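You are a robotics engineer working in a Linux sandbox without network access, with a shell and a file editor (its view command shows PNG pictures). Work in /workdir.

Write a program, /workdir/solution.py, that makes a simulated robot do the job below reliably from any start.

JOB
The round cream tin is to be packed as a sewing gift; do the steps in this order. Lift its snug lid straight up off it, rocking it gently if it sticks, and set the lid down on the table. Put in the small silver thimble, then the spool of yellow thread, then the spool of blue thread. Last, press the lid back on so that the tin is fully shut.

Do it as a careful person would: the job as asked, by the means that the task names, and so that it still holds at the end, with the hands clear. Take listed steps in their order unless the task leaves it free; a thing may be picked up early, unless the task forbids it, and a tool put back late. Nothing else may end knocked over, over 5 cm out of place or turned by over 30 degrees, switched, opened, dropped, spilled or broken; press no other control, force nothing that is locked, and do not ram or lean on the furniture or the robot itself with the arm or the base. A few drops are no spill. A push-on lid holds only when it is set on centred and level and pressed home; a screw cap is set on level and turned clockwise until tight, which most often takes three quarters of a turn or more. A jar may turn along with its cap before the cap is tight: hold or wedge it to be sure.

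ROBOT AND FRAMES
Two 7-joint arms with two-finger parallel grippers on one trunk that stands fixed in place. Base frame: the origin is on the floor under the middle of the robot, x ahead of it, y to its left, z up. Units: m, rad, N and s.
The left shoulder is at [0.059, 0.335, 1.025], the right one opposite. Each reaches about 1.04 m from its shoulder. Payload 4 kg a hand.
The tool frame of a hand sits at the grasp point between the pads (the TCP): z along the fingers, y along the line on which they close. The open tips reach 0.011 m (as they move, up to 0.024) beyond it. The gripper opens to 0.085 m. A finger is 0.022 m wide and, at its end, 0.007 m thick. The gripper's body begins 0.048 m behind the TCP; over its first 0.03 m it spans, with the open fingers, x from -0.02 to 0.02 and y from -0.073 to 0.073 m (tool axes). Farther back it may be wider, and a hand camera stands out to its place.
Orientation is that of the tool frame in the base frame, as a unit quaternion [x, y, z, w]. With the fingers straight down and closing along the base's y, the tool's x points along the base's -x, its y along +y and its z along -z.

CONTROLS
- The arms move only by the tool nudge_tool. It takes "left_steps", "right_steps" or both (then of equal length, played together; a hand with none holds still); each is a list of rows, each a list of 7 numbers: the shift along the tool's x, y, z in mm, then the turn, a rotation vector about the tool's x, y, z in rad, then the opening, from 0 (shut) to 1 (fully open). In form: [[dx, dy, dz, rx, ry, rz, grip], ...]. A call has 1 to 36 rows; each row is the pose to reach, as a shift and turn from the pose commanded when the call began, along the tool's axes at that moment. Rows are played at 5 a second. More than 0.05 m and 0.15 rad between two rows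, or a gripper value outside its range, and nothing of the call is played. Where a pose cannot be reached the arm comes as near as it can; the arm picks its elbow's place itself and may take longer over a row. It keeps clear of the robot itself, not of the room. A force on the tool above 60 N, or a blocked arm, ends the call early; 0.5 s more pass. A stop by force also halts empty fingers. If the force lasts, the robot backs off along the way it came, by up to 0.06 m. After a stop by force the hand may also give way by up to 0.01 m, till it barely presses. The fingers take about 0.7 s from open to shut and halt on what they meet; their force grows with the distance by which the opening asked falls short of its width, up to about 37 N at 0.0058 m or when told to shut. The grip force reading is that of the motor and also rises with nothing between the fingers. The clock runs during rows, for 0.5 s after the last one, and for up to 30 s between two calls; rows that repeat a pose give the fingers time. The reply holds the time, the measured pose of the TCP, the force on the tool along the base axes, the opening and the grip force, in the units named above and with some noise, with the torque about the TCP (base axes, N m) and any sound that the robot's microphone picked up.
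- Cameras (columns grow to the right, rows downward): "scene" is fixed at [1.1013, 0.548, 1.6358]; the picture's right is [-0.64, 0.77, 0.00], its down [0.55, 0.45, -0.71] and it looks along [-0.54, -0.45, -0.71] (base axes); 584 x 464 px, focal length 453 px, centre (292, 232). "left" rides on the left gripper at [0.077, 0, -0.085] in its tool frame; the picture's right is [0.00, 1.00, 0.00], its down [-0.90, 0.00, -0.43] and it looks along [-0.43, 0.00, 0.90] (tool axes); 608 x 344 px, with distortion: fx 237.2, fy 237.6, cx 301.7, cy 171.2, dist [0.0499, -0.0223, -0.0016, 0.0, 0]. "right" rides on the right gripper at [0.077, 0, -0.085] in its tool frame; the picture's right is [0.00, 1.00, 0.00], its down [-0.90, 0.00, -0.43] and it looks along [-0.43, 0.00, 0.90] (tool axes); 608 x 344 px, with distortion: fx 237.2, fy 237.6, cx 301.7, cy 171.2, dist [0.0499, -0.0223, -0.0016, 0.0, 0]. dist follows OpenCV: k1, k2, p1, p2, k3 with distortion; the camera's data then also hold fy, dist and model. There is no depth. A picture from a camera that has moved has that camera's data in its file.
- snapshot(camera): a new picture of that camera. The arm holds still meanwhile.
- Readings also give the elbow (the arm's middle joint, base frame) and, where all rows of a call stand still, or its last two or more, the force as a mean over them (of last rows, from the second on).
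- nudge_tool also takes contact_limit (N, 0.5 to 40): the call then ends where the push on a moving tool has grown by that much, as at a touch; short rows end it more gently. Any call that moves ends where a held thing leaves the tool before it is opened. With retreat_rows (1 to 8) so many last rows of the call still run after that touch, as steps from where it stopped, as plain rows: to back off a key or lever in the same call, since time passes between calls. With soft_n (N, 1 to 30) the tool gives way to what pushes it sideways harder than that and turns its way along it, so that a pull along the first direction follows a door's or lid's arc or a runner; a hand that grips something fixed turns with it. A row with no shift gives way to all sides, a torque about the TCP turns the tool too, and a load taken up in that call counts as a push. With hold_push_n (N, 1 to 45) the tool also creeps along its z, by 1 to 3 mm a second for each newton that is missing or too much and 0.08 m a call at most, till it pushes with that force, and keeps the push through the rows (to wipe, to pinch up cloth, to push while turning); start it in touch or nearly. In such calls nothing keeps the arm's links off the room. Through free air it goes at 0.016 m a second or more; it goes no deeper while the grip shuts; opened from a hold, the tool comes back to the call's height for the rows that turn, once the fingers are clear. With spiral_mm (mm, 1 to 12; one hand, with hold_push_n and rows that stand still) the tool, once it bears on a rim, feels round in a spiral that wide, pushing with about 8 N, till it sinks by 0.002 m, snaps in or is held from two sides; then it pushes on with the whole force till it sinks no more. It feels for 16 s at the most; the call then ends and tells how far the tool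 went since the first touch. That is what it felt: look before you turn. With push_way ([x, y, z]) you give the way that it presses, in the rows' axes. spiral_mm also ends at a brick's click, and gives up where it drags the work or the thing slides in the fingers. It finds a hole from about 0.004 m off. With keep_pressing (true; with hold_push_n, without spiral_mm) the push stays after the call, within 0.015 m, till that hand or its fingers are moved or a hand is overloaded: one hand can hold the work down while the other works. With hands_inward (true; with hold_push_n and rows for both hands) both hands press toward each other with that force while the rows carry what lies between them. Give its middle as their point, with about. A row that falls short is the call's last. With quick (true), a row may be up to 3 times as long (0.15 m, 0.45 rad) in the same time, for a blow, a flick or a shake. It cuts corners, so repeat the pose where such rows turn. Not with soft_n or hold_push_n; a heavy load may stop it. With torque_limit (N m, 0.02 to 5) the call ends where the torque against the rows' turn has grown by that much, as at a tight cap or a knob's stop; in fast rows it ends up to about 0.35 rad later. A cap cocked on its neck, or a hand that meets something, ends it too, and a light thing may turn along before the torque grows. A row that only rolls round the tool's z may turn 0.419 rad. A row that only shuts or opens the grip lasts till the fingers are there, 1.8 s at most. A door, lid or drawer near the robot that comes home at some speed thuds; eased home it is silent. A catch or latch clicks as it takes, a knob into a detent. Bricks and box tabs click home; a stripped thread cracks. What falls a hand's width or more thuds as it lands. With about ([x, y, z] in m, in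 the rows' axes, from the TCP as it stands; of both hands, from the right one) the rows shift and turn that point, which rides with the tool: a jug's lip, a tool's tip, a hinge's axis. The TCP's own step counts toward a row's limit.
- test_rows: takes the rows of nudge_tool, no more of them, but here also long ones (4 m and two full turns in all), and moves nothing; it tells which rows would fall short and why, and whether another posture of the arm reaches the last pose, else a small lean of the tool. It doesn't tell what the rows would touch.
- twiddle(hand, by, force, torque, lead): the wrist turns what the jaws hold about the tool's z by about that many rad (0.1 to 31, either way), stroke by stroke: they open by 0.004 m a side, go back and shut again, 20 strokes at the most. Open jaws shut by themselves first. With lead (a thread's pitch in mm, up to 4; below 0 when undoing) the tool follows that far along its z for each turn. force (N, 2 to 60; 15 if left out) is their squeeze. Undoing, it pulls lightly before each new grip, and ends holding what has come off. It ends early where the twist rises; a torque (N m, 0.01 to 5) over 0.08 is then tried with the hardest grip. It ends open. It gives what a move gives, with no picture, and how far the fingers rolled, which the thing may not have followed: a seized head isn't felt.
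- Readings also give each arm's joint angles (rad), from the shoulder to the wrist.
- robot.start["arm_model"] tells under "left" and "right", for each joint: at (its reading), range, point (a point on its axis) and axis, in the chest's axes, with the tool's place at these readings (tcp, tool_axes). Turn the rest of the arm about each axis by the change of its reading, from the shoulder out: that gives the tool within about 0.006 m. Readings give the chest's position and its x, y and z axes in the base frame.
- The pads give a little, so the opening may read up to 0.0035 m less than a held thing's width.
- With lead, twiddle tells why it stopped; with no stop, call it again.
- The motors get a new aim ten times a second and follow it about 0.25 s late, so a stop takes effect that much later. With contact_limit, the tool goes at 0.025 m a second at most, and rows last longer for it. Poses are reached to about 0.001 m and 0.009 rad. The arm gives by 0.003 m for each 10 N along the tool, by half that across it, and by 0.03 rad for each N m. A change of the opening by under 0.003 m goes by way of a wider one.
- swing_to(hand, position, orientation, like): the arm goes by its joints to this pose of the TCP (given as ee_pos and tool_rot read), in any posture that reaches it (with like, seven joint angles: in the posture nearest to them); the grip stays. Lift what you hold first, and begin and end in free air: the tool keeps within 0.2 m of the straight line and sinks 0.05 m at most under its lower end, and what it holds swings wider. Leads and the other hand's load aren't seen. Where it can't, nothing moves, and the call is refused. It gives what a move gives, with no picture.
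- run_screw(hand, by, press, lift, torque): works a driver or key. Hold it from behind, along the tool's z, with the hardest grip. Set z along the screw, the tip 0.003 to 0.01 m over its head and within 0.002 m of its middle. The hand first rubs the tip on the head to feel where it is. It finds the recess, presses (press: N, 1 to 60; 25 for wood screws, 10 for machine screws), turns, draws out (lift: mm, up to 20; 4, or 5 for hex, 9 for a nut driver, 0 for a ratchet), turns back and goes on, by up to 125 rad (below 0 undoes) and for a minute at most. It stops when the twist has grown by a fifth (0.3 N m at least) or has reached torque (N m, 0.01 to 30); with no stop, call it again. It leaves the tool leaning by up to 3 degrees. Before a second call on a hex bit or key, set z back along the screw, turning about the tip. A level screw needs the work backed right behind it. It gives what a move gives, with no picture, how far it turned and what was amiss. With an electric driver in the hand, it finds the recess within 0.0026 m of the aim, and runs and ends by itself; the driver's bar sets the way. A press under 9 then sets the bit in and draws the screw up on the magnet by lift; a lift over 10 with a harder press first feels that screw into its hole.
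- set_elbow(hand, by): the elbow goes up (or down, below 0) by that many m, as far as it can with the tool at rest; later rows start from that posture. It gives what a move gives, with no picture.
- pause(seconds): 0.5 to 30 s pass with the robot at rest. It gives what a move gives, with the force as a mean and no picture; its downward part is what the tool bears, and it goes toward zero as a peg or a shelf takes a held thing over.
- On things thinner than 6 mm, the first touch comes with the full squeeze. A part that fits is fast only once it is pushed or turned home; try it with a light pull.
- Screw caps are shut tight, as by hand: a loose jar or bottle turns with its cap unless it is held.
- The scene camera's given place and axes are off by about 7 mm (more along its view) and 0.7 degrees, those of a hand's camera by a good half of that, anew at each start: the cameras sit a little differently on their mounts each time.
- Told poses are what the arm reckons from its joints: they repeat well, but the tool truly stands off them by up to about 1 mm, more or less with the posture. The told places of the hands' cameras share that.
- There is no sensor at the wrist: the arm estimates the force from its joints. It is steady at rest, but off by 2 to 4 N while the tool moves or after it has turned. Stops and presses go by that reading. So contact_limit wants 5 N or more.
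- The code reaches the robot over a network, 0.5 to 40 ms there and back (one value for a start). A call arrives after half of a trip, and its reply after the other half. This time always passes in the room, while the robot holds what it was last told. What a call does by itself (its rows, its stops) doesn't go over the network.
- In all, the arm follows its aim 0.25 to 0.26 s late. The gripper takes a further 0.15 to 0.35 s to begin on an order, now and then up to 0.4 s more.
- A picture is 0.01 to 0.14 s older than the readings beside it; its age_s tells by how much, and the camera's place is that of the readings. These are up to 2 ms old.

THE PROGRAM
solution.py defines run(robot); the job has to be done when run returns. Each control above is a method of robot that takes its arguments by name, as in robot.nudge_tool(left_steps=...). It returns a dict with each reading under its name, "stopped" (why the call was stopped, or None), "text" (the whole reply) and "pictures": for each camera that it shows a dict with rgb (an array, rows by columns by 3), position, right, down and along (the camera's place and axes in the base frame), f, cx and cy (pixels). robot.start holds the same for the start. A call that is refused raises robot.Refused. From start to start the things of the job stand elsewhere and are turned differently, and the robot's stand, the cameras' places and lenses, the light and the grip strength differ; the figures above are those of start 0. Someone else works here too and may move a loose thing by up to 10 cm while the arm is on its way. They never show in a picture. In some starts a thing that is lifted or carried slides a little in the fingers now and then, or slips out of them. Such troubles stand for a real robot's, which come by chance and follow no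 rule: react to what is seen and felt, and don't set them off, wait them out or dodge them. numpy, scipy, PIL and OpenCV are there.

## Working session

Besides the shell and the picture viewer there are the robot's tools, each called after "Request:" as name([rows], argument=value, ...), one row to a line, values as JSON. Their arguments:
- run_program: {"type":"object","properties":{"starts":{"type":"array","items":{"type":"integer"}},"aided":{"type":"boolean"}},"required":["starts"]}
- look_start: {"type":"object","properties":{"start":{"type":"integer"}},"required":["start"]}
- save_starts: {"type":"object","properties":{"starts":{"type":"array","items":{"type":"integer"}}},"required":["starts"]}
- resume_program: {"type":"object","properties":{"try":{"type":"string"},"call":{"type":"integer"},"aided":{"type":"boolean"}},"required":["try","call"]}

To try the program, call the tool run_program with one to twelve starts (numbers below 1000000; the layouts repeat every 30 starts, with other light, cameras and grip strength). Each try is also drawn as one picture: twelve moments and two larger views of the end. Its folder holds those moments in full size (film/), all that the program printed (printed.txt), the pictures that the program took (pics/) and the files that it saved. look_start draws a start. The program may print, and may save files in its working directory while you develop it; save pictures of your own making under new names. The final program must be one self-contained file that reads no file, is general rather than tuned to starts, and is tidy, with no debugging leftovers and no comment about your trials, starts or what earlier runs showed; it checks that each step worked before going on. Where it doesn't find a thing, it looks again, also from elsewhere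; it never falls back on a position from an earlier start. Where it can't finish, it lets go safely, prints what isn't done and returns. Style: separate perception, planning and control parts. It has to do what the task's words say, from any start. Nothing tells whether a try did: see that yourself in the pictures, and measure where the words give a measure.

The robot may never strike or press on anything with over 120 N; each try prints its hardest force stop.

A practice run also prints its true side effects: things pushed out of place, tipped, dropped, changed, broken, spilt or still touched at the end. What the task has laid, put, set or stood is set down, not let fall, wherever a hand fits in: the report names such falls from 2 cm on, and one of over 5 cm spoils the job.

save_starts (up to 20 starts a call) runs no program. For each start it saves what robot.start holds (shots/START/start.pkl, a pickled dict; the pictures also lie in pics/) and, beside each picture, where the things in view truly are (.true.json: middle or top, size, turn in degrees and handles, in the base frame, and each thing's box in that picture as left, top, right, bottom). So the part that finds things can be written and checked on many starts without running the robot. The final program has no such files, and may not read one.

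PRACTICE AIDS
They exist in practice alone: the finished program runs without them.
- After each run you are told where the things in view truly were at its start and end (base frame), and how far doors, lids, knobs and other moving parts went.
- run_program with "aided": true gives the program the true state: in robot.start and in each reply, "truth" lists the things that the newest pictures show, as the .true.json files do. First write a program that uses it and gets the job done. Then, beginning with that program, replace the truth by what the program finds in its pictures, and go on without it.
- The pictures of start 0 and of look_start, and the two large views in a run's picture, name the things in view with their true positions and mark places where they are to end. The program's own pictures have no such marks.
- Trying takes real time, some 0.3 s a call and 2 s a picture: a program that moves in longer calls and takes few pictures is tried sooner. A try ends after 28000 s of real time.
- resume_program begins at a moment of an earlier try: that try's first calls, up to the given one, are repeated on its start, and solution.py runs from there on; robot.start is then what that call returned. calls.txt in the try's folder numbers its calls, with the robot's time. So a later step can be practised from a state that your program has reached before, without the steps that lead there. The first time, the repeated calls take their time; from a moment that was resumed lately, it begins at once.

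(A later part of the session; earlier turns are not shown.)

```bash
cd /workdir && wc -l src/*.py && cat src/00_common.py src/10_view.py src/12_items.py
```

```text
  103 src/00_common.py
  149 src/10_view.py
  159 src/11_round.py
  170 src/12_items.py
   75 src/13_room.py
  324 src/20_planning.py
  189 src/30_control.py
  381 src/40_job.py
 1550 total
"""Pack the sewing tin: lid off, thimble and two spools in, lid pressed home."""

from functools import partial
from itertools import chain
from typing import NamedTuple, Optional

import cv2
import numpy as np
from scipy import ndimage
from scipy.optimize import least_squares, minimize
from scipy.spatial.transform import Rotation

# =============================================================================
# Dimensions (m, rad)
# =============================================================================

UP = np.array([0.0, 0.0, 1.0])
LEVEL = np.zeros(2)
TABLE_Z = 0.78

TIN_RADIUS = 0.098
TIN_RIM_Z = TABLE_Z + 0.085
TIN_FLOOR_Z = TABLE_Z + 0.004
BUTTON_RADIUS = 0.011
BUTTON_HEIGHT = 0.004

# A lid's place is the middle of its lower edge; its heights count from there.
LID_RADIUS = 0.101
LID_HOME_Z = TABLE_Z + 0.071
LID_EDGE = 0.016
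LID_HEIGHT = 0.018
KNOB_RADIUS = 0.011
KNOB_WAIST = 0.029
KNOB_TOP = 0.034

SIDES = ("left", "right")
OTHER_SIDE = {"left": "right", "right": "left"}
OUTWARD = {"left": 1.0, "right": -1.0}
SHOULDER = {side: np.array([0.06, 0.333 * OUTWARD[side], 1.025]) for side in SIDES}
ARM_LENGTH = 0.724          # shoulder to wrist, the elbow still slightly bent
HAND_LENGTH = 0.3235        # wrist to pinch point
PINCH_DEPTH = 0.014         # TCP to pinch point
TIP_DEPTH = 0.010           # pinch point to finger tips
FINGER_HALF_WIDTH = 0.011
CAMERA_PLACE = np.array([0.077, 0.0, -0.085 - PINCH_DEPTH])
FULL_OPENING = 0.085


class Kind(NamedTuple):
    """A small round thing that goes into the tin."""
    name: str
    grip_height: float
    profile: tuple          # (height, radius) of its base, of both ends of its body, and of its top

    @property
    def radius(self):
        return self.profile[0][1]

    @property
    def length(self):
        return self.profile[-1][0]


SPOOL_PROFILE = ((0.0, 0.014), (0.005, 0.0115), (0.038, 0.0115), (0.042, 0.014))
THIMBLE = Kind("thimble", 0.014, ((0.0, 0.009), (0.0, 0.009), (0.019, 0.007), (0.022, 0.005)))
YELLOW_SPOOL = Kind("yellow spool", 0.020, SPOOL_PROFILE)
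BLUE_SPOOL = Kind("blue spool", 0.020, SPOOL_PROFILE)
PACKING_ORDER = (THIMBLE, YELLOW_SPOOL, BLUE_SPOOL)


class Item(NamedTuple):
    """Where such a thing rests: the point under its middle and, if it lies, the way it points."""
    kind: Kind
    foot: np.ndarray
    heading: Optional[float] = None


class Setback(Exception):
    """A step went wrong; it may be tried again."""


def at_height(places, z):
    flat = np.asarray(places, float)[..., :2]
    return np.concatenate([flat, np.full(flat.shape[:-1] + (1,), z)], axis=-1)


def flat_distance(a, b):
    gap = np.asarray(a)[..., :2] - np.asarray(b)[..., :2]
    return np.hypot(gap[..., 0], gap[..., 1])


def unit(vectors):
    return vectors / (np.linalg.norm(vectors, axis=-1, keepdims=True) + 1e-12)


def tipping(tilt):
    """The rotation that tips the vertical toward the way of a level vector, by an angle of its length."""
    return Rotation.from_rotvec(np.cross(UP, at_height(tilt, 0.0)))


def tip_reach(opening):
    """How far the finger tips stand beyond the TCP at this opening."""
    return np.sqrt(0.057 ** 2 - (opening / 2 - 0.006) ** 2) - 0.033


# =============================================================================
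# Perception: cameras
# =============================================================================

class View:
    """A picture together with the geometry of its camera."""

    def __init__(self, picture, mount_error=(0.0, 0.0, 0.0, 0.0)):
        """mount_error: the camera's shift along its own axes, then its roll."""
        axes = np.array([picture["right"], picture["down"], picture["along"]], float)
        self.rgb = np.asarray(picture["rgb"], np.float32)
        self.position = picture["position"] + mount_error[:3] @ axes
        self.axes = Rotation.from_rotvec(mount_error[3] * axes[2]).apply(axes)
        self.focal = np.array([picture["f"], picture.get("fy", picture["f"])], float)
        self.centre = np.array([picture["cx"], picture["cy"]], float) - 0.5
        self.distortion = np.array(picture.get("dist", np.zeros(5)), float)
        self.clear = np.ones(self.rgb.shape[:2], np.float32)

    def distorted(self, flat):
        k1, k2, p1, p2, k3 = self.distortion
        x, y = flat[..., 0], flat[..., 1]
        square = np.minimum(x * x + y * y, 2.6)
        gain = 1 + square * (k1 + square * (k2 + square * k3))
        return np.stack([x * gain + 2 * p1 * x * y + p2 * (square + 2 * x * x),
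                         y * gain + 2 * p2 * x * y + p1 * (square + 2 * y * y)], axis=-1)

    def project(self, points):
        local = (points - self.position) @ self.axes.T
        flat = np.clip(local[..., :2] / np.maximum(local[..., 2:], 1e-4), -8, 8)
        return self.distorted(flat) * self.focal + self.centre

    def sees(self, points):
        return sample(self.clear, self.project(points)) > 0.99

    def blank(self, corners):
        """Ignore the part of the picture that a convex body covers."""
        outline = cv2.convexHull(self.project(corners).round().astype(np.int32))
        cv2.fillConvexPoly(self.clear, outline, 0)
        cv2.polylines(self.clear, [outline], True, 0, 4)


class Tool(NamedTuple):
    """A hand as its readings give it."""
    tcp: np.ndarray
    rotation: Rotation
    opening: float

    def to_base(self, points):
        return self.tcp + self.rotation.apply(points)


def hand_view(picture, tool, mount_error):
    """The view of a hand's camera, corrected by its mount's error, with the fingers blanked out."""
    view = View(picture, mount_error)
    for block in finger_blocks(tool.opening):
        view.blank(tool.to_base(block))
    return view


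def finger_blocks(opening):
    """Corners of convex blocks that cover the fingers and their links, in tool axes."""
    gap, tip = opening / 2, tip_reach(opening)
    sections = [(0.011, [(gap, tip - 0.002), (gap + 0.007, tip - 0.002), (gap + 0.007, tip - 0.038), (gap, tip - 0.038)]),
                (0.008, [(gap + 0.007, tip - 0.006), (gap + 0.013, tip - 0.008), (gap + 0.016, tip - 0.018),
                         (gap + 0.016, tip - 0.045), (gap + 0.002, tip - 0.045)]),
                (0.014, [(gap + 0.002, tip - 0.044), (gap + 0.006, tip - 0.037), (gap + 0.016, tip - 0.041),
                         (0.024, -0.09), (0.002, -0.09)]),
                (0.013, [(gap + 0.008, tip - 0.044), (gap + 0.028, tip - 0.046), (gap + 0.035, tip - 0.052),
                         (0.072, -0.09), (0.012, -0.09)]),
                (0.020, [(0.0, -0.073), (0.06, -0.073), (0.06, -0.09), (0.0, -0.09)])]
    return [np.array([(x, side * y, z) for x in (-half_width, half_width) for y, z in outline])
            for half_width, outline in sections for side in (-1, 1)]


def sample(image, pixels):
    """An image's values at pixels (..., 2) that need not be whole; zero outside it."""
    count = pixels.size // 2
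    table = np.resize(np.asarray(pixels, np.float32), (count // 256 + 1, 256, 2))
    values = cv2.remap(image, table, None, cv2.INTER_LINEAR)
    return values.reshape((-1,) + image.shape[2:])[:count].reshape(pixels.shape[:-1] + image.shape[2:])


def find_mount_error(picture, tool):
    """How clearly the light strips on the pads' sides show, and by them how the hand's camera sits off its place."""
    inner, outer = tool.opening / 2 + 0.0012, tool.opening / 2 + 0.0065
    rear = tip_reach(tool.opening) - 0.0375
    lengthwise = rear + np.linspace(0.002, 0.022, 8)
    edges = ([(inner, z, 1, 0) for z in lengthwise] + [(outer, z, -1, 0) for z in lengthwise]
             + [(y, rear, 0, 1) for y in np.linspace(inner + 0.001, outer - 0.001, 8)])
    points = tool.to_base([(FINGER_HALF_WIDTH, side * y, z) for y, z, _, _ in edges for side in (-1, 1)])
    inward = tool.rotation.apply([(0, side * y, z) for _, _, y, z in edges for side in (-1, 1)])
    view = View(picture)
    lightness = cv2.GaussianBlur(view.rgb.min(axis=2), (0, 0), 0.8)

    def contrast(shifts, roll, step):
        unroll = Rotation.from_rotvec(roll * view.axes[2]).as_matrix()
        offsets = points - view.position - (shifts @ view.axes)[..., None, :]
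        light, dark = (sample(lightness, view.project(view.position + (offsets + way * inward) @ unroll))
                       for way in (step, -step))
        return np.arcsinh((light - dark) / 8).mean(axis=-1)

    grid = 0.001 * np.mgrid[-14:15, -14:15, -22:23:2].reshape(3, -1).T
    start = np.r_[grid[np.argmax(contrast(grid, 0.0, 0.001))], 0.0]
    simplex = start + np.eye(5, 4) * [0.0005, 0.0005, 0.001, 0.01]
    best = minimize(lambda error: -contrast(error[:3], error[3], 0.0005), start, method="Nelder-Mead",
                    options={"initial_simplex": simplex, "xatol": 5e-5})
    return -best.fun, best.x


CELL = 0.0025
WORK_AREA = np.moveaxis(np.mgrid[0.15:1.05:CELL, -0.9:0.9:CELL], 0, -1)


def area_around(centre, reach, cell=CELL):
    return centre[:2] + np.moveaxis(np.mgrid[-reach:reach:cell, -reach:reach:cell], 0, -1)


def from_above(view, image, area, z):
    """An image as it would look from straight above if all of it lay at height z, and where it is known."""
    pixels = view.project(at_height(area, z)).astype(np.float32)
    seen = cv2.remap(view.clear, pixels, None, cv2.INTER_NEAREST)
    return cv2.remap(image, pixels, None, cv2.INTER_LINEAR, borderMode=cv2.BORDER_REPLICATE), seen


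def peaks(values, area, least, apart, count):
    """The cells with the highest values, no two of them close together, the highest first."""
    values, found = values.copy(), []
    while len(found) < count and values.max() > least:
        found.append(area[np.unravel_index(np.argmax(values), values.shape)])
        values[flat_distance(area, found[-1]) < apart] = -np.inf
    return found


def drum(centre, radius, heights):
    """Points around an upright cylinder at these heights."""
    angles = np.linspace(0, 2 * np.pi, 96, endpoint=False)
    ring = centre[:2] + radius * np.c_[np.cos(angles), np.sin(angles)]
    return np.concatenate([at_height(ring, z) for z in heights])


def edge_field(view):
    """Per pixel, an edge's strength (0 to 1) times the cosine and sine of twice its angle."""
    image = cv2.GaussianBlur(np.sqrt(view.rgb + 10), (0, 0), 0.6)
    gx, gy = (cv2.Scharr(image, -1, *order, scale=1 / 32) for order in ((1, 0), (0, 1)))
    square = (gx * gx + gy * gy).sum(axis=2)
    field = np.dstack([(gy * gy - gx * gx).sum(axis=2), -(2 * gx * gy).sum(axis=2)])
    return field * (view.clear / (square + 0.35 * np.sqrt(square) + 0.02))[..., None]


# =============================================================================
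# Perception: thimble and spools
# =============================================================================

FAINT, LIKELY, CLEAR, SURE = 0.3, 0.4, 0.55, 0.7


class Sighting(NamedTuple):
    item: Item
    score: float


def ramp(values, low, high):
    return np.clip((values - low) / (high - low), 0, 1)


def body_colour(view, kind):
    """Per pixel, from 0 to 1: how much it looks like the body of such an item and unlike its surroundings."""
    own = np.log(cv2.GaussianBlur(view.rgb, (0, 0), 0.7) + 12)
    extra = own - np.log(cv2.medianBlur(view.rgb.astype(np.uint8), 61) + np.float32(12))
    blueness, yellowness = np.float32([-1, 0, 1]), np.float32([-1.5, 2.5, -1])
    red, green, blue = cv2.split(own)
    if kind == BLUE_SPOOL:
        return ramp(np.minimum(blue - red, 3 * (green - red)), 0.3, 0.8)
    if kind == YELLOW_SPOOL:
        return ramp(np.minimum(extra @ yellowness, green - blue - 1.2 * np.abs(red - green)), 0.08, 0.35)
    colourless = 1 - ramp(np.maximum(1.5 * own @ blueness, np.abs(own @ yellowness)), 0.2, 0.35)
    greyer = ramp(extra @ blueness, 0.02, 0.2) * (1 - 0.5 * ramp(extra[..., 1], 0.0, 0.25))
    darker = ramp(-extra[..., 1], 0.08, 0.35) * ramp(extra @ blueness, -0.35, -0.15)
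    return colourless * (0.7 * greyer + 0.4 * darker)


class Drafts:
    """How an item would show in a view, for rows of (x, y) if it stands or (x, y, heading) if it lies."""

    HALF_TURN = np.linspace(-90, 90, 9)

    def __init__(self, view, kind, places, z):
        self.view = view
        if places.shape[1] == 2:
            self.middles, axes = at_height(places, z + kind.length / 2), np.tile(UP, (len(places), 1))
        else:
            self.middles = at_height(places, z + kind.radius)
            axes = at_height(np.c_[np.cos(places[:, 2]), np.sin(places[:, 2])], 0.0)
        eye = view.position - self.middles
        self.eye_height = (eye * axes).sum(axis=1, keepdims=True)
        front = unit(eye - self.eye_height * axes)
        self.eye_radius = (eye * front).sum(axis=1, keepdims=True)
        self.frames = np.stack([front, np.cross(axes, front), axes], axis=1)
        profile = np.array(kind.profile) - [kind.length / 2, 0]
        toward_eye = np.where(self.eye_height[..., None] > 0, profile, profile[::-1])
        self.far, self.near, self.face = (toward_eye[:, [index]] for index in (1, 2, 3))
        overhangs = self.face[..., 1:] > self.near[..., 1:]
        self.lip = np.where(overhangs, self.near * [1, 0] + self.face * [0, 1], self.face)

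    def marks(self, levels, degrees):
        """Pixels at (height, radius) and angles round from the front, and which the near face does not hide."""
        height, radius, angles = np.broadcast_arrays(levels[..., 0], levels[..., 1], np.radians(degrees))
        x, y = radius * np.cos(angles), radius * np.sin(angles)
        share = (self.lip[..., 0] - height) / (self.eye_height - height + 1e-9)
        shown = (share <= 0) | (np.hypot(x + share * (self.eye_radius - x), y - share * y) > self.lip[..., 1])
        return self.view.project(self.middles[:, None] + np.stack([x, y, height], axis=-1) @ self.frames), shown

    def along_body(self, *shares):
        return self.far + np.array(shares)[:, None] * (self.near - self.far)

    def outline(self):
        sides = [self.marks(self.along_body(*np.linspace(0, 1, 6)), angle) for angle in (-88, 88)]
        return sides + [self.marks(self.face, self.HALF_TURN + 180), self.marks(self.lip, self.HALF_TURN),
                        self.marks(self.far, 0.9 * self.HALF_TURN)]

    def inside(self, with_face):
        body = self.marks(self.along_body(*np.repeat([0.15, 0.4, 0.65, 0.85], 4)), [-55, -18, 18, 55] * 4)
        face = self.marks(self.face * [1, 0.7], np.arange(0, 360, 45))
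        return [np.concatenate(pair, axis=1) for pair in zip(body, face)] if with_face else body

    def halo(self):
        """Pixels all around the item; the first six lie just beyond its two ends."""
        before, beyond = self.along_body(-0.3) + [0, 0.004], self.along_body(1.45) + [0, 0.004]
        ends, corners = np.array([-22, 0, 22]), np.array([-90, -68, -45, 45, 68, 90])
        parts = [(before, ends), (beyond, ends + 180), (before, corners), (beyond, corners + 180),
                 (self.along_body(0.35, 0.35, 0.7, 0.7) + [0, 0.005], [-90, 90] * 2)]
        return np.concatenate([self.marks(*part)[0] for part in parts], axis=1)


class ItemFinder:
    """Matches one kind of item to a view: by its outline, and by its colour or by what has changed."""

    def __init__(self, view, kind, change=None):
        self.view, self.kind = view, kind
        self.edges = edge_field(view)
        if change is not None:
            self.edges *= cv2.dilate(cv2.blur(change, (5, 5)), np.ones((9, 9), np.uint8))[..., None]
        self.evidence = (body_colour(view, kind) if change is None else change) * view.clear
        self.by_colour = change is None
        red, green, blue = cv2.split(np.log(cv2.GaussianBlur(view.rgb, (0, 0), 1.0) + 25))
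        self.tone = np.dstack([blue - red, 2 * green - blue - red, 0.2 * green])

    def outline_match(self, lines):
        steps = np.concatenate([np.diff(pixels, axis=1) for pixels, _ in lines], axis=1)
        starts = np.concatenate([pixels[:, :-1] for pixels, _ in lines], axis=1)
        lengths = np.concatenate([shown[:, 1:] for _, shown in lines], axis=1) * np.linalg.norm(steps, axis=2)
        angles = 2 * np.arctan2(steps[..., 1], steps[..., 0])
        field = sample(self.edges, starts + steps / 2)
        return np.average(field[..., 0] * np.cos(angles) + field[..., 1] * np.sin(angles), 1, lengths + 1e-6)

    def doubt(self, inside, halo):
        """What speaks for a mere pattern: the colour runs on past the ends, or grey lies on anything but calm wood."""
        if self.kind != THIMBLE:
            return 0.25 * ramp(sample(self.evidence, halo[:, :6]).mean(axis=1), 0.2, 0.6)
        tones, edges = sample(self.tone, halo), sample(self.edges, halo)
        unrest = np.linalg.norm(tones.std(axis=1), axis=1) + 0.3 * np.linalg.norm(edges, axis=2).mean(axis=1)
        off_wood = ramp(ramp(tones[..., 0], -0.25, -0.1).mean(axis=1), 0.15, 0.5)
        unlike = np.linalg.norm(tones - sample(self.tone, inside).mean(axis=1, keepdims=True), axis=2)
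        runs_on = 1 - ramp(unlike[:, :6].reshape(-1, 2, 3).mean(axis=2).min(axis=1) / (unlike.max(axis=1) + 1e-6), 0.3, 0.6)
        return 0.22 * ramp(unrest, 0.05, 0.25) + off_wood * (0.12 + 0.25 * runs_on)

    def scores(self, places, z):
        drafts = Drafts(self.view, self.kind, places, z)
        (pixels, shown), halo = drafts.inside(with_face=self.kind == THIMBLE or not self.by_colour), drafts.halo()
        inside = (sample(self.evidence, pixels) * shown).sum(axis=1) / (shown.sum(axis=1) + 1)
        scores = self.outline_match(drafts.outline()) + 0.5 * (inside - sample(self.evidence, halo).mean(axis=1))
        return scores - (self.doubt(pixels, halo) if self.by_colour else 0.0) - (0.08 if places.shape[1] == 3 else 0.0)

    def polish(self, place, z):
        """Climb from a rough place to the best match nearby."""
        moves = np.reshape(np.meshgrid(*[[0, -1, 1, -2, 2]] * len(place)), (len(place), -1)).T * [1, 1, 80][:len(place)]
        for step in (0.0012, 0.0006, 0.0003):
            scores = self.scores(place + step * moves, z)
            place = place + step * moves[np.argmax(scores)]
        return Sighting(Item(self.kind, at_height(place, z), *place[2:]), scores.max())

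    def recheck(self, item):
        place = item.foot[:2] if item.heading is None else np.r_[item.foot[:2], item.heading]
        return self.polish(place, item.foot[2])

    def seeds(self, area, allowed, z):
        """Cells where the evidence forms a patch that is no larger than the item."""
        evidence, seen = from_above(self.view, cv2.blur(self.evidence, (3, 3)), area, z + self.kind.radius)
        evidence = cv2.GaussianBlur(evidence * seen, (0, 0), 0.003 / CELL)
        span = int(0.95 * self.kind.length / CELL)
        ring = cv2.circle(np.zeros((2 * span + 1,) * 2, np.uint8), (span, span), span, 1)
        around = 0.1 + 0.3 * cv2.dilate(evidence, ring) + cv2.filter2D(evidence, -1, ring / ring.sum())
        return peaks(allowed * evidence / around * cv2.blur(seen, (span, span)) ** 2, area, 0.6, 0.022, 20)

    def search(self, area, allowed, z):
        """Sightings, standing and lying, among the allowed cells of a level area."""
        reach = self.kind.radius + 0.006
        standing = np.mgrid[-reach:reach:0.0015, -reach:reach:0.0015].reshape(2, -1).T
        lying = np.mgrid[-reach:reach:0.003, -reach:reach:0.003, 0:2 * np.pi:np.pi / 8].reshape(3, -1).T
        return [self.polish(places[np.argmax(self.scores(places, z))], z) for seed in self.seeds(area, allowed, z)
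                for places in (standing + seed, lying + np.r_[seed, 0])]


def sight_items(view, kind, area, tin, lid):
    """Sightings of an item outside the tin, on the table or on the lid."""
    view.blank(drum(tin, LID_RADIUS, (TABLE_Z, TIN_RIM_Z + 0.002)))
    view.blank(drum(lid, KNOB_RADIUS + 0.004, (lid[2] + LID_EDGE, lid[2] + KNOB_TOP)))
    finder = ItemFinder(view, kind)
    near = flat_distance(area, view.position) < 1.3 * (view.position[2] - TABLE_Z)
    on_lid = (flat_distance(area, lid) < LID_RADIUS) & (lid[2] == TABLE_Z)
    sightings = finder.search(area, near & ~on_lid, TABLE_Z) + finder.search(area, near & on_lid, TABLE_Z + LID_HEIGHT)
    _dbg("sight", kind, sightings)
    return sightings


def likeliest(sightings, least):
    return max(sightings + [Sighting(None, least)], key=lambda sighting: sighting.score).item
```

```bash
cd /workdir && cat src/40_job.py
```

```text
# =============================================================================
# Control: the job
# =============================================================================

TRIES = 7
PRESS_FORCES = (22.0, 35.0)


class Job:
    """What is known of the things, and the steps. Each step looks afresh, so it can be tried again after a setback."""

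    def __init__(self, robot):
        self.rig = Rig(robot)
        self.hands = {side: Hand(self.rig, side) for side in SIDES}
        self.tin = at_height(WORK_AREA.mean(axis=(0, 1)), TABLE_Z)
        self.lid = None
        self.lid_tilt = LEVEL
        self.bare_spots = None
        self.loose = {}
        self.vain_places = []
        self.packed = {}            # with places counted from the tin's middle
        self.tin_look = None
        self.look_before = None     # the tin as it was before the item in hand was taken

    # ---- Looking -------------------------------------------------------------

    def stand_by(self, side, aside=HAND_GAP):
        hand, pose = self.hands[side], lookout_pose(side, self.tin, aside=aside)
        if np.linalg.norm(hand.pose.point - pose.point) > 0.03 or hand.pose.pitch != pose.pitch:
            try:
                hand.move(pose, opening=FULL_OPENING)
            finally:
                hand.untangle()
        return hand

    def use(self, side, *places):
        """One hand, after the other has made way for it at the tin and at these places."""
        other = OTHER_SIDE[side]
        self.stand_by(other, HAND_GAP + max(OUTWARD[other] * (place[1] - self.tin[1]) for place in (self.tin, *places)))
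        return self.hands[side]

    def withdraw(self):
        """Both hands stand by, the one nearer to the tin first."""
        for side in sorted(SIDES, key=lambda side: OUTWARD[side] * (self.hands[side].point[1] - self.tin[1])):
            self.stand_by(side)

    def overviews(self):
        """Views of the table: first from where the hands stand by, then from one other place after another."""
        self.withdraw()
        yield [hand.view() for hand in self.hands.values()]
        for side, pose in further_lookouts(self.tin):
            hand = self.use(side, pose.point)
            hand.move(pose, opening=FULL_OPENING)
            yield [hand.view()]

    def ring_guesses(self, ring, overviews):
        for views in overviews:
            yield from filter(reachable, spot_rings(views + [View(self.rig.picture("scene"))], ring))

    def look_down_on(self, ring, expected, side=None, pitch=0.0):
        """View a ring from right above: where it was last, else wherever one shows."""
        tried = []
        for guess in chain([expected], map(Circle, self.ring_guesses(ring, self.overviews()))):
            while len(tried) < 8 and all(flat_distance(guess.centre, other) > 0.005 for other in tried):
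                tried.append(guess.centre)
                hand = self.use(side or nearest_side(guess.centre, self.tin), guess.centre)
                hand.move(peering_pose(hand.side, guess.centre, pitch), opening=FULL_OPENING)
                view = hand.view()
                circle = sight_ring(view, ring, guess)
                _dbg("ring", ring.name, circle)
                if circle and flat_distance(circle.centre, guess.centre) < 0.012:
                    return view, circle
                guess = circle or guess
        raise Setback(f"the {ring.name} is not in sight")

    def lid_outline(self):
        return Circle(self.lid + tipping(self.lid_tilt).apply(LID_EDGE * UP), self.lid_tilt)

    def look_at_lid(self, side=None):
        _, circle = self.look_down_on(LID_RING, self.lid_outline(), side)
        self.lid, self.lid_tilt = lid_place(circle)
        if self.lid[2] == LID_HOME_Z:
            self.tin = at_height(self.lid, TABLE_Z)

    def look_into_tin(self, side, pitch=0.0):
        view, rim = self.look_down_on(TIN_RING, Circle(at_height(self.tin, TIN_RIM_Z)), side, pitch)
        self.tin, self.tin_look = at_height(rim.centre, TABLE_Z), TinLook(side, view, rim)

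    def note_items(self, views, area, wanted):
        """Update where the unpacked items are; gives the kinds that were seen."""
        seen = set()
        for kind in PACKING_ORDER[len(self.packed):]:
            least = SURE if kind not in wanted else LIKELY if kind == THIMBLE else CLEAR
            sightings = [self.weighed(sighting) for view in views
                         for sighting in sight_items(view, kind, area, self.tin, self.lid)
                         if reachable(sighting.item.foot)]
            item = likeliest(sightings, least)
            if item:
                self.loose[kind] = item
                seen.add(kind)
        return seen

    def weighed(self, sighting):
        """A sighting counts for more where the item was seen last, and for less where it was sought in vain."""
        item = sighting.item
        agreeing, vain = (sum(other.kind == item.kind and flat_distance(other.foot, item.foot) < 0.012 for other in others)
                          for others in (self.loose.values(), self.vain_places))
        return Sighting(item, sighting.score + 0.1 * (agreeing - vain))

    def scan_table(self, wanted):
        """Look over the table until all wanted items have been seen."""
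        missing = set(wanted)
        for views in self.overviews():
            missing -= self.note_items(views, WORK_AREA, missing)
            self.bare_spots = self.bare_spots or bare_table(views, self.tin)
            if not missing:
                return
        raise Setback("not in sight: " + ", ".join(kind.name for kind in missing))

    def survey(self):
        first_views = [hand.view() for hand in self.hands.values()]
        shut_lid = LID_RING._replace(heights=LID_RING.heights[:1])
        centre = next(self.ring_guesses(shut_lid, chain([first_views], self.overviews())), None)
        if centre is None:
            raise Setback("the tin is not in sight")
        self.tin, self.lid = at_height(centre, TABLE_Z), at_height(centre, LID_HOME_Z)
        self.scan_table(PACKING_ORDER)

    # ---- The lid -------------------------------------------------------------

    def lid_is_aside(self):
        return (self.lid[2] == TABLE_Z and flat_distance(self.lid, self.tin) > 2 * LID_RADIUS
                and all(flat_distance(self.lid, item.foot) > LID_RADIUS + 0.02 for item in self.loose.values()))

    def lid_is_seated(self):
        return (abs(self.lid[2] - LID_HOME_Z) < 0.007 and np.linalg.norm(self.lid_tilt) < 0.04
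                and flat_distance(self.lid, self.tin) < 0.01)

    def lid_wrist(self):
        """About where the wrist is when a hand grips the knob."""
        return self.lid + tipping(self.lid_tilt).apply(HAND_LENGTH * UP)

    def parking_spot(self):
        spot = plan_parking(*self.bare_spots, self.tin, self.lid_wrist(), self.loose.values())
        if spot is None:
            self.bare_spots = None
            self.scan_table(())
            raise Setback("there is no free spot for the lid")
        return spot

    def take_lid(self, hand, pitch):
        """Grip the knob, after a last look from just above it."""
        hand.move(knob_grasp(hand.side, self.lid, pitch, self.lid_tilt).raised(0.02), STEADY, opening=0.04)
        circle = fit_ring(hand.view(), LID_RING, self.lid_outline())
        _dbg("lid close", circle)
        if circle is None or flat_distance(circle.centre, self.lid_outline().centre) > 0.006:
            raise Setback("the lid is no longer where it was seen")
        self.lid, self.lid_tilt = lid_place(circle)
        if not hand.pick(knob_grasp(hand.side, self.lid, pitch, self.lid_tilt), 1.4 * KNOB_RADIUS, 2 * KNOB_RADIUS):
            raise Setback("the fingers did not close on the knob")

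    def work_lid_loose(self, hand, watcher, before):
        """Draw the lid straight up; if the tin comes along, set it back and rock the lid."""
        for _ in range(4):
            hand.move(hand.taken_at.raised(0.008), CREEP)
            if tin_stayed(before, watcher.view(), self.tin) and not self.rig.lid_fast:
                break
            hand.move(hand.taken_at.raised(0.002), CREEP)
            hand.rock()
        hand.move(hand.taken_at.raised(0.02), CREEP)
        if self.rig.lid_fast and not tin_stayed(before, watcher.view(), self.tin):
            raise Setback("the lid sticks")

    def carry_lid(self, hand, place):
        """Carry the gripped lid level to above a place; gives the pose in which it rests there."""
        rest = knob_grasp(hand.side, place, hand.pose.pitch)
        try:
            hand.rise()
            if hand.pose.tilt.any():
                hand.move(hand.pose._replace(tilt=LEVEL))
            hand.move(rest.at_z(CARRY_Z), STEADY)
        finally:
            self.lid, self.lid_tilt = hand.point - KNOB_WAIST * UP, LEVEL
        return rest

    def set_lid_aside(self):
        side = None
        for _ in range(2):
            if side != nearest_side(self.lid_wrist(), self.parking_spot()):
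                side = nearest_side(self.lid_wrist(), self.parking_spot())
                self.look_at_lid(side)
        spot, seated = self.parking_spot(), self.lid_is_seated()
        hand, watcher = self.use(side, self.lid_wrist(), spot), self.hands[OTHER_SIDE[side]]
        before = watcher.view()
        self.take_lid(hand, knob_pitch(side, [self.lid, self.lid_wrist(), spot]))
        if seated:
            self.work_lid_loose(hand, watcher, before)
        hand.put_down(self.carry_lid(hand, spot), 0.045)
        self.lid = spot
        hand.rise(STEADY)
        self.look_at_lid(side)
        if not self.lid_is_aside():
            raise Setback("the lid does not lie free on the table")

    def centre_lid(self, hand, rim):
        """Bring the held lid to just above the rim, level and centred; gives the pose in which it would be home."""
        home = rim.centre + (LID_HOME_Z + LID_EDGE - TIN_RIM_Z) * UP
        for _ in range(6):
            lid = sight_ring(hand.view(), LID_RING, Circle(hand.point - (KNOB_WAIST - LID_EDGE) * UP))
            _dbg("held lid", lid, lid and np.degrees(lid.tilt - rim.tilt), lid and 1000 * (home - lid.centre))
            if lid is None or np.linalg.norm(lid.tilt - hand.pose.tilt) > 0.2:
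                raise Setback("the lid hangs askew")
            way, askew = home - lid.centre, lid.tilt - rim.tilt
            seat = hand.pose.at(hand.pose.point + way)
            if np.linalg.norm(askew) > 0.04:
                hand.move(hand.pose._replace(tilt=hand.pose.tilt - askew), SLOW)
            elif np.hypot(way[0], way[1]) > 0.0008 or way[2] < -0.025:
                hand.move(seat.at(seat.point + 0.022 * UP), SLOW)
            else:
                return seat
        raise Setback("the lid does not settle over the tin")

    def seat_lid(self, side):
        pitch = knob_pitch(side, [self.lid, self.tin])
        self.look_into_tin(side, pitch)
        hand, watcher = self.use(side, self.lid), self.hands[OTHER_SIDE[side]]
        before = watcher.view()
        self.look_at_lid(side)
        self.take_lid(hand, pitch)
        self.carry_lid(hand, self.tin)
        if not tin_stayed(before, watcher.view(), self.tin):
            raise Setback("the tin is no longer where it was seen")
        seat = self.centre_lid(hand, self.tin_look.rim)
        if hand.feel(seat.at(seat.point + 0.004 * UP)) and hand.point[2] > seat.point[2] + 0.007:
            raise Setback("the lid caught on the rim")
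        hand.set_fingers(0.036)
        self.lid = at_height(self.tin, LID_HOME_Z)

    def press_lid(self, side):
        """Press with the finger tips on both sides of the knob."""
        hand = self.use(side)
        home = knob_grasp(side, at_height(self.lid, LID_HOME_Z), hand.pose.pitch)
        if hand.point[2] > home.point[2] + 0.012:
            hand.move(home.raised(0.012), SLOW, opening=0.036)
        for force in PRESS_FORCES:
            hand.feel(home.raised(-0.025), force=force)
            hand.move(home.raised(0.008), SLOW)
            if self.rig.lid_fast:
                break
        hand.rise(STEADY)

    def close_tin(self):
        if not self.lid_is_aside():
            self.look_at_lid()
        if not self.lid_is_aside() and not self.lid_is_seated():
            self.set_lid_aside()
        side = nearest_side(self.lid, self.tin)
        if self.lid_is_aside():
            self.seat_lid(side)
        self.press_lid(side)
        self.look_at_lid(side)
        if not (self.lid_is_seated() and self.lid[2] == LID_HOME_Z and self.rig.lid_fast):
            raise Setback("the lid has not snapped home")

    # ---- Thimble and spools --------------------------------------------------

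    def grasp_for(self, item, sides=SIDES, clutter=()):
        others = [obstacle for other in self.loose.values() if other.kind != item.kind for obstacle in item_obstacles(other)]
        obstacles = tin_obstacles(self.tin) + lid_obstacles(self.lid) + others
        return plan_grasp(item, self.tin, obstacles, sides, clutter_obstacles(clutter))

    def slot_for(self, grasp):
        obstacles = tin_obstacles(self.tin) + button_obstacles(find_buttons(self.tin_look.view, self.tin))
        for packed in self.packed.values():
            obstacles += item_obstacles(packed._replace(foot=packed.foot + self.tin))
        later = [self.grasp_for(self.loose[kind]) for kind in PACKING_ORDER[len(self.packed) + 1:] if kind in self.loose]
        return plan_slot([grasp, *filter(None, later)], self.tin, obstacles)

    def lose_sight_of(self, kind, why):
        self.vain_places.append(self.loose.pop(kind))
        return Setback(why)

    def home_in(self, grasp):
        """Follow an item with the hand's camera until the fingers stand right over it; gives the grasp as it is then."""
        hand, kind = self.hands[grasp.side], grasp.item.kind
        for _ in range(4):
            expected = self.loose[kind]
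            self.use(hand.side, expected.foot).rise(STEADY)
            hand.move(hover_pose(grasp, self.tin), opening=FULL_OPENING)
            view = hand.view()
            if kind not in self.note_items([view], area_around(expected.foot, 0.16), [kind]):
                break
            item = self.loose[kind]
            grasp = self.grasp_for(item, [hand.side], clutter_around(view, item, self.loose.values()))
            if grasp is None:
                raise Setback(f"the {hand.side} hand has no room to take it")
            if flat_distance(item.foot, expected.foot) > 0.02:
                continue
            hand.move(grasp.pose.at_z(CARRY_Z), opening=grasp.width + APPROACH_PLAY)
            hand.move(grasp.pose.at_z(last_look_z(item)), STEADY)
            if hidden_by_tin(item, self.tin, hand.point, hand.rotation):
                return grasp
            close = ItemFinder(hand.view(), kind).recheck(item)
            _dbg("close", kind, [close], np.degrees(grasp.pose[1:3]), grasp.width)
            if close.score > FAINT:
                return grasp._replace(pose=grasp.pose.at(grasp.pose.point + close.item.foot - item.foot))
        raise self.lose_sight_of(kind, "it is not where it was seen")

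    def has_arrived(self, kind, least):
        """Look into the tin for the item that has left the hand."""
        self.look_into_tin(self.look_before.side)
        item = likeliest(sight_newcomer(kind, self.look_before, self.tin_look), least)
        if item:
            self.packed[kind], self.look_before = item._replace(foot=item.foot - self.tin), None
            self.loose.pop(kind, None)
        return item is not None

    def pack(self, kind):
        if self.look_before and self.has_arrived(kind, LIKELY):
            return
        if kind not in self.loose:
            self.scan_table([kind])
        grasp = self.grasp_for(self.loose[kind])
        if grasp is None:
            raise self.lose_sight_of(kind, "neither hand has room to take it")
        hand = self.hands[grasp.side]
        if self.tin_look is None or self.tin_look.side != hand.side:
            self.look_into_tin(hand.side)
        grasp = self.home_in(grasp)
        slot = self.slot_for(grasp)
        _dbg("slot", slot.point - self.tin, np.degrees(slot[1:3]))
        if not hand.pick(grasp.pose, 0.45 * grasp.width, grasp.width):
            raise self.lose_sight_of(kind, "the fingers did not close on it")
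        del self.loose[kind]
        self.look_before = self.look_before or self.tin_look
        hand.rise(STEADY)
        hand.move(slot.at_z(CARRY_Z), STEADY)
        rim = fit_ring(hand.view(), TIN_RING, self.tin_look.rim, level=True)
        _dbg("rim with item", rim)
        if rim is None or flat_distance(rim.centre, self.tin) > 0.006:
            raise Setback("the tin is no longer where it was seen")
        hand.put_down(slot, grasp.width + RELEASE_PLAY)
        hand.rise()
        if not self.has_arrived(kind, FAINT):
            raise Setback("it does not show in the tin")

    # ---- Running the steps ---------------------------------------------------

    def recover(self):
        """After a setback: both hands empty and clear of the things, as far as that can be done."""
        for hand in self.hands.values():
            for _ in range(3):
                try:
                    hand.back_off()
                    break
                except Setback as setback:
                    print(f"Backing off: {setback}.")

    def persist(self, task, step):
        for _ in range(TRIES):
            try:
                step()
                return True
            except Setback as setback:
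                print(f"Setback in '{task}': {setback}.")
                self.recover()
        return False


def run(robot):
    job = Job(robot)
    steps = {"find the things": job.survey, "set the lid aside": job.set_lid_aside}
    steps.update({f"put in the {kind.name}": partial(job.pack, kind) for kind in PACKING_ORDER})
    steps["press the lid on"] = job.close_tin
    undone = list(steps)
    while undone and job.persist(undone[0], steps[undone[0]]):
        undone.pop(0)
    job.persist("take the hands away", job.withdraw)
    print("Not done: " + ", ".join(undone) + "." if undone else "The tin is packed and shut.")
```

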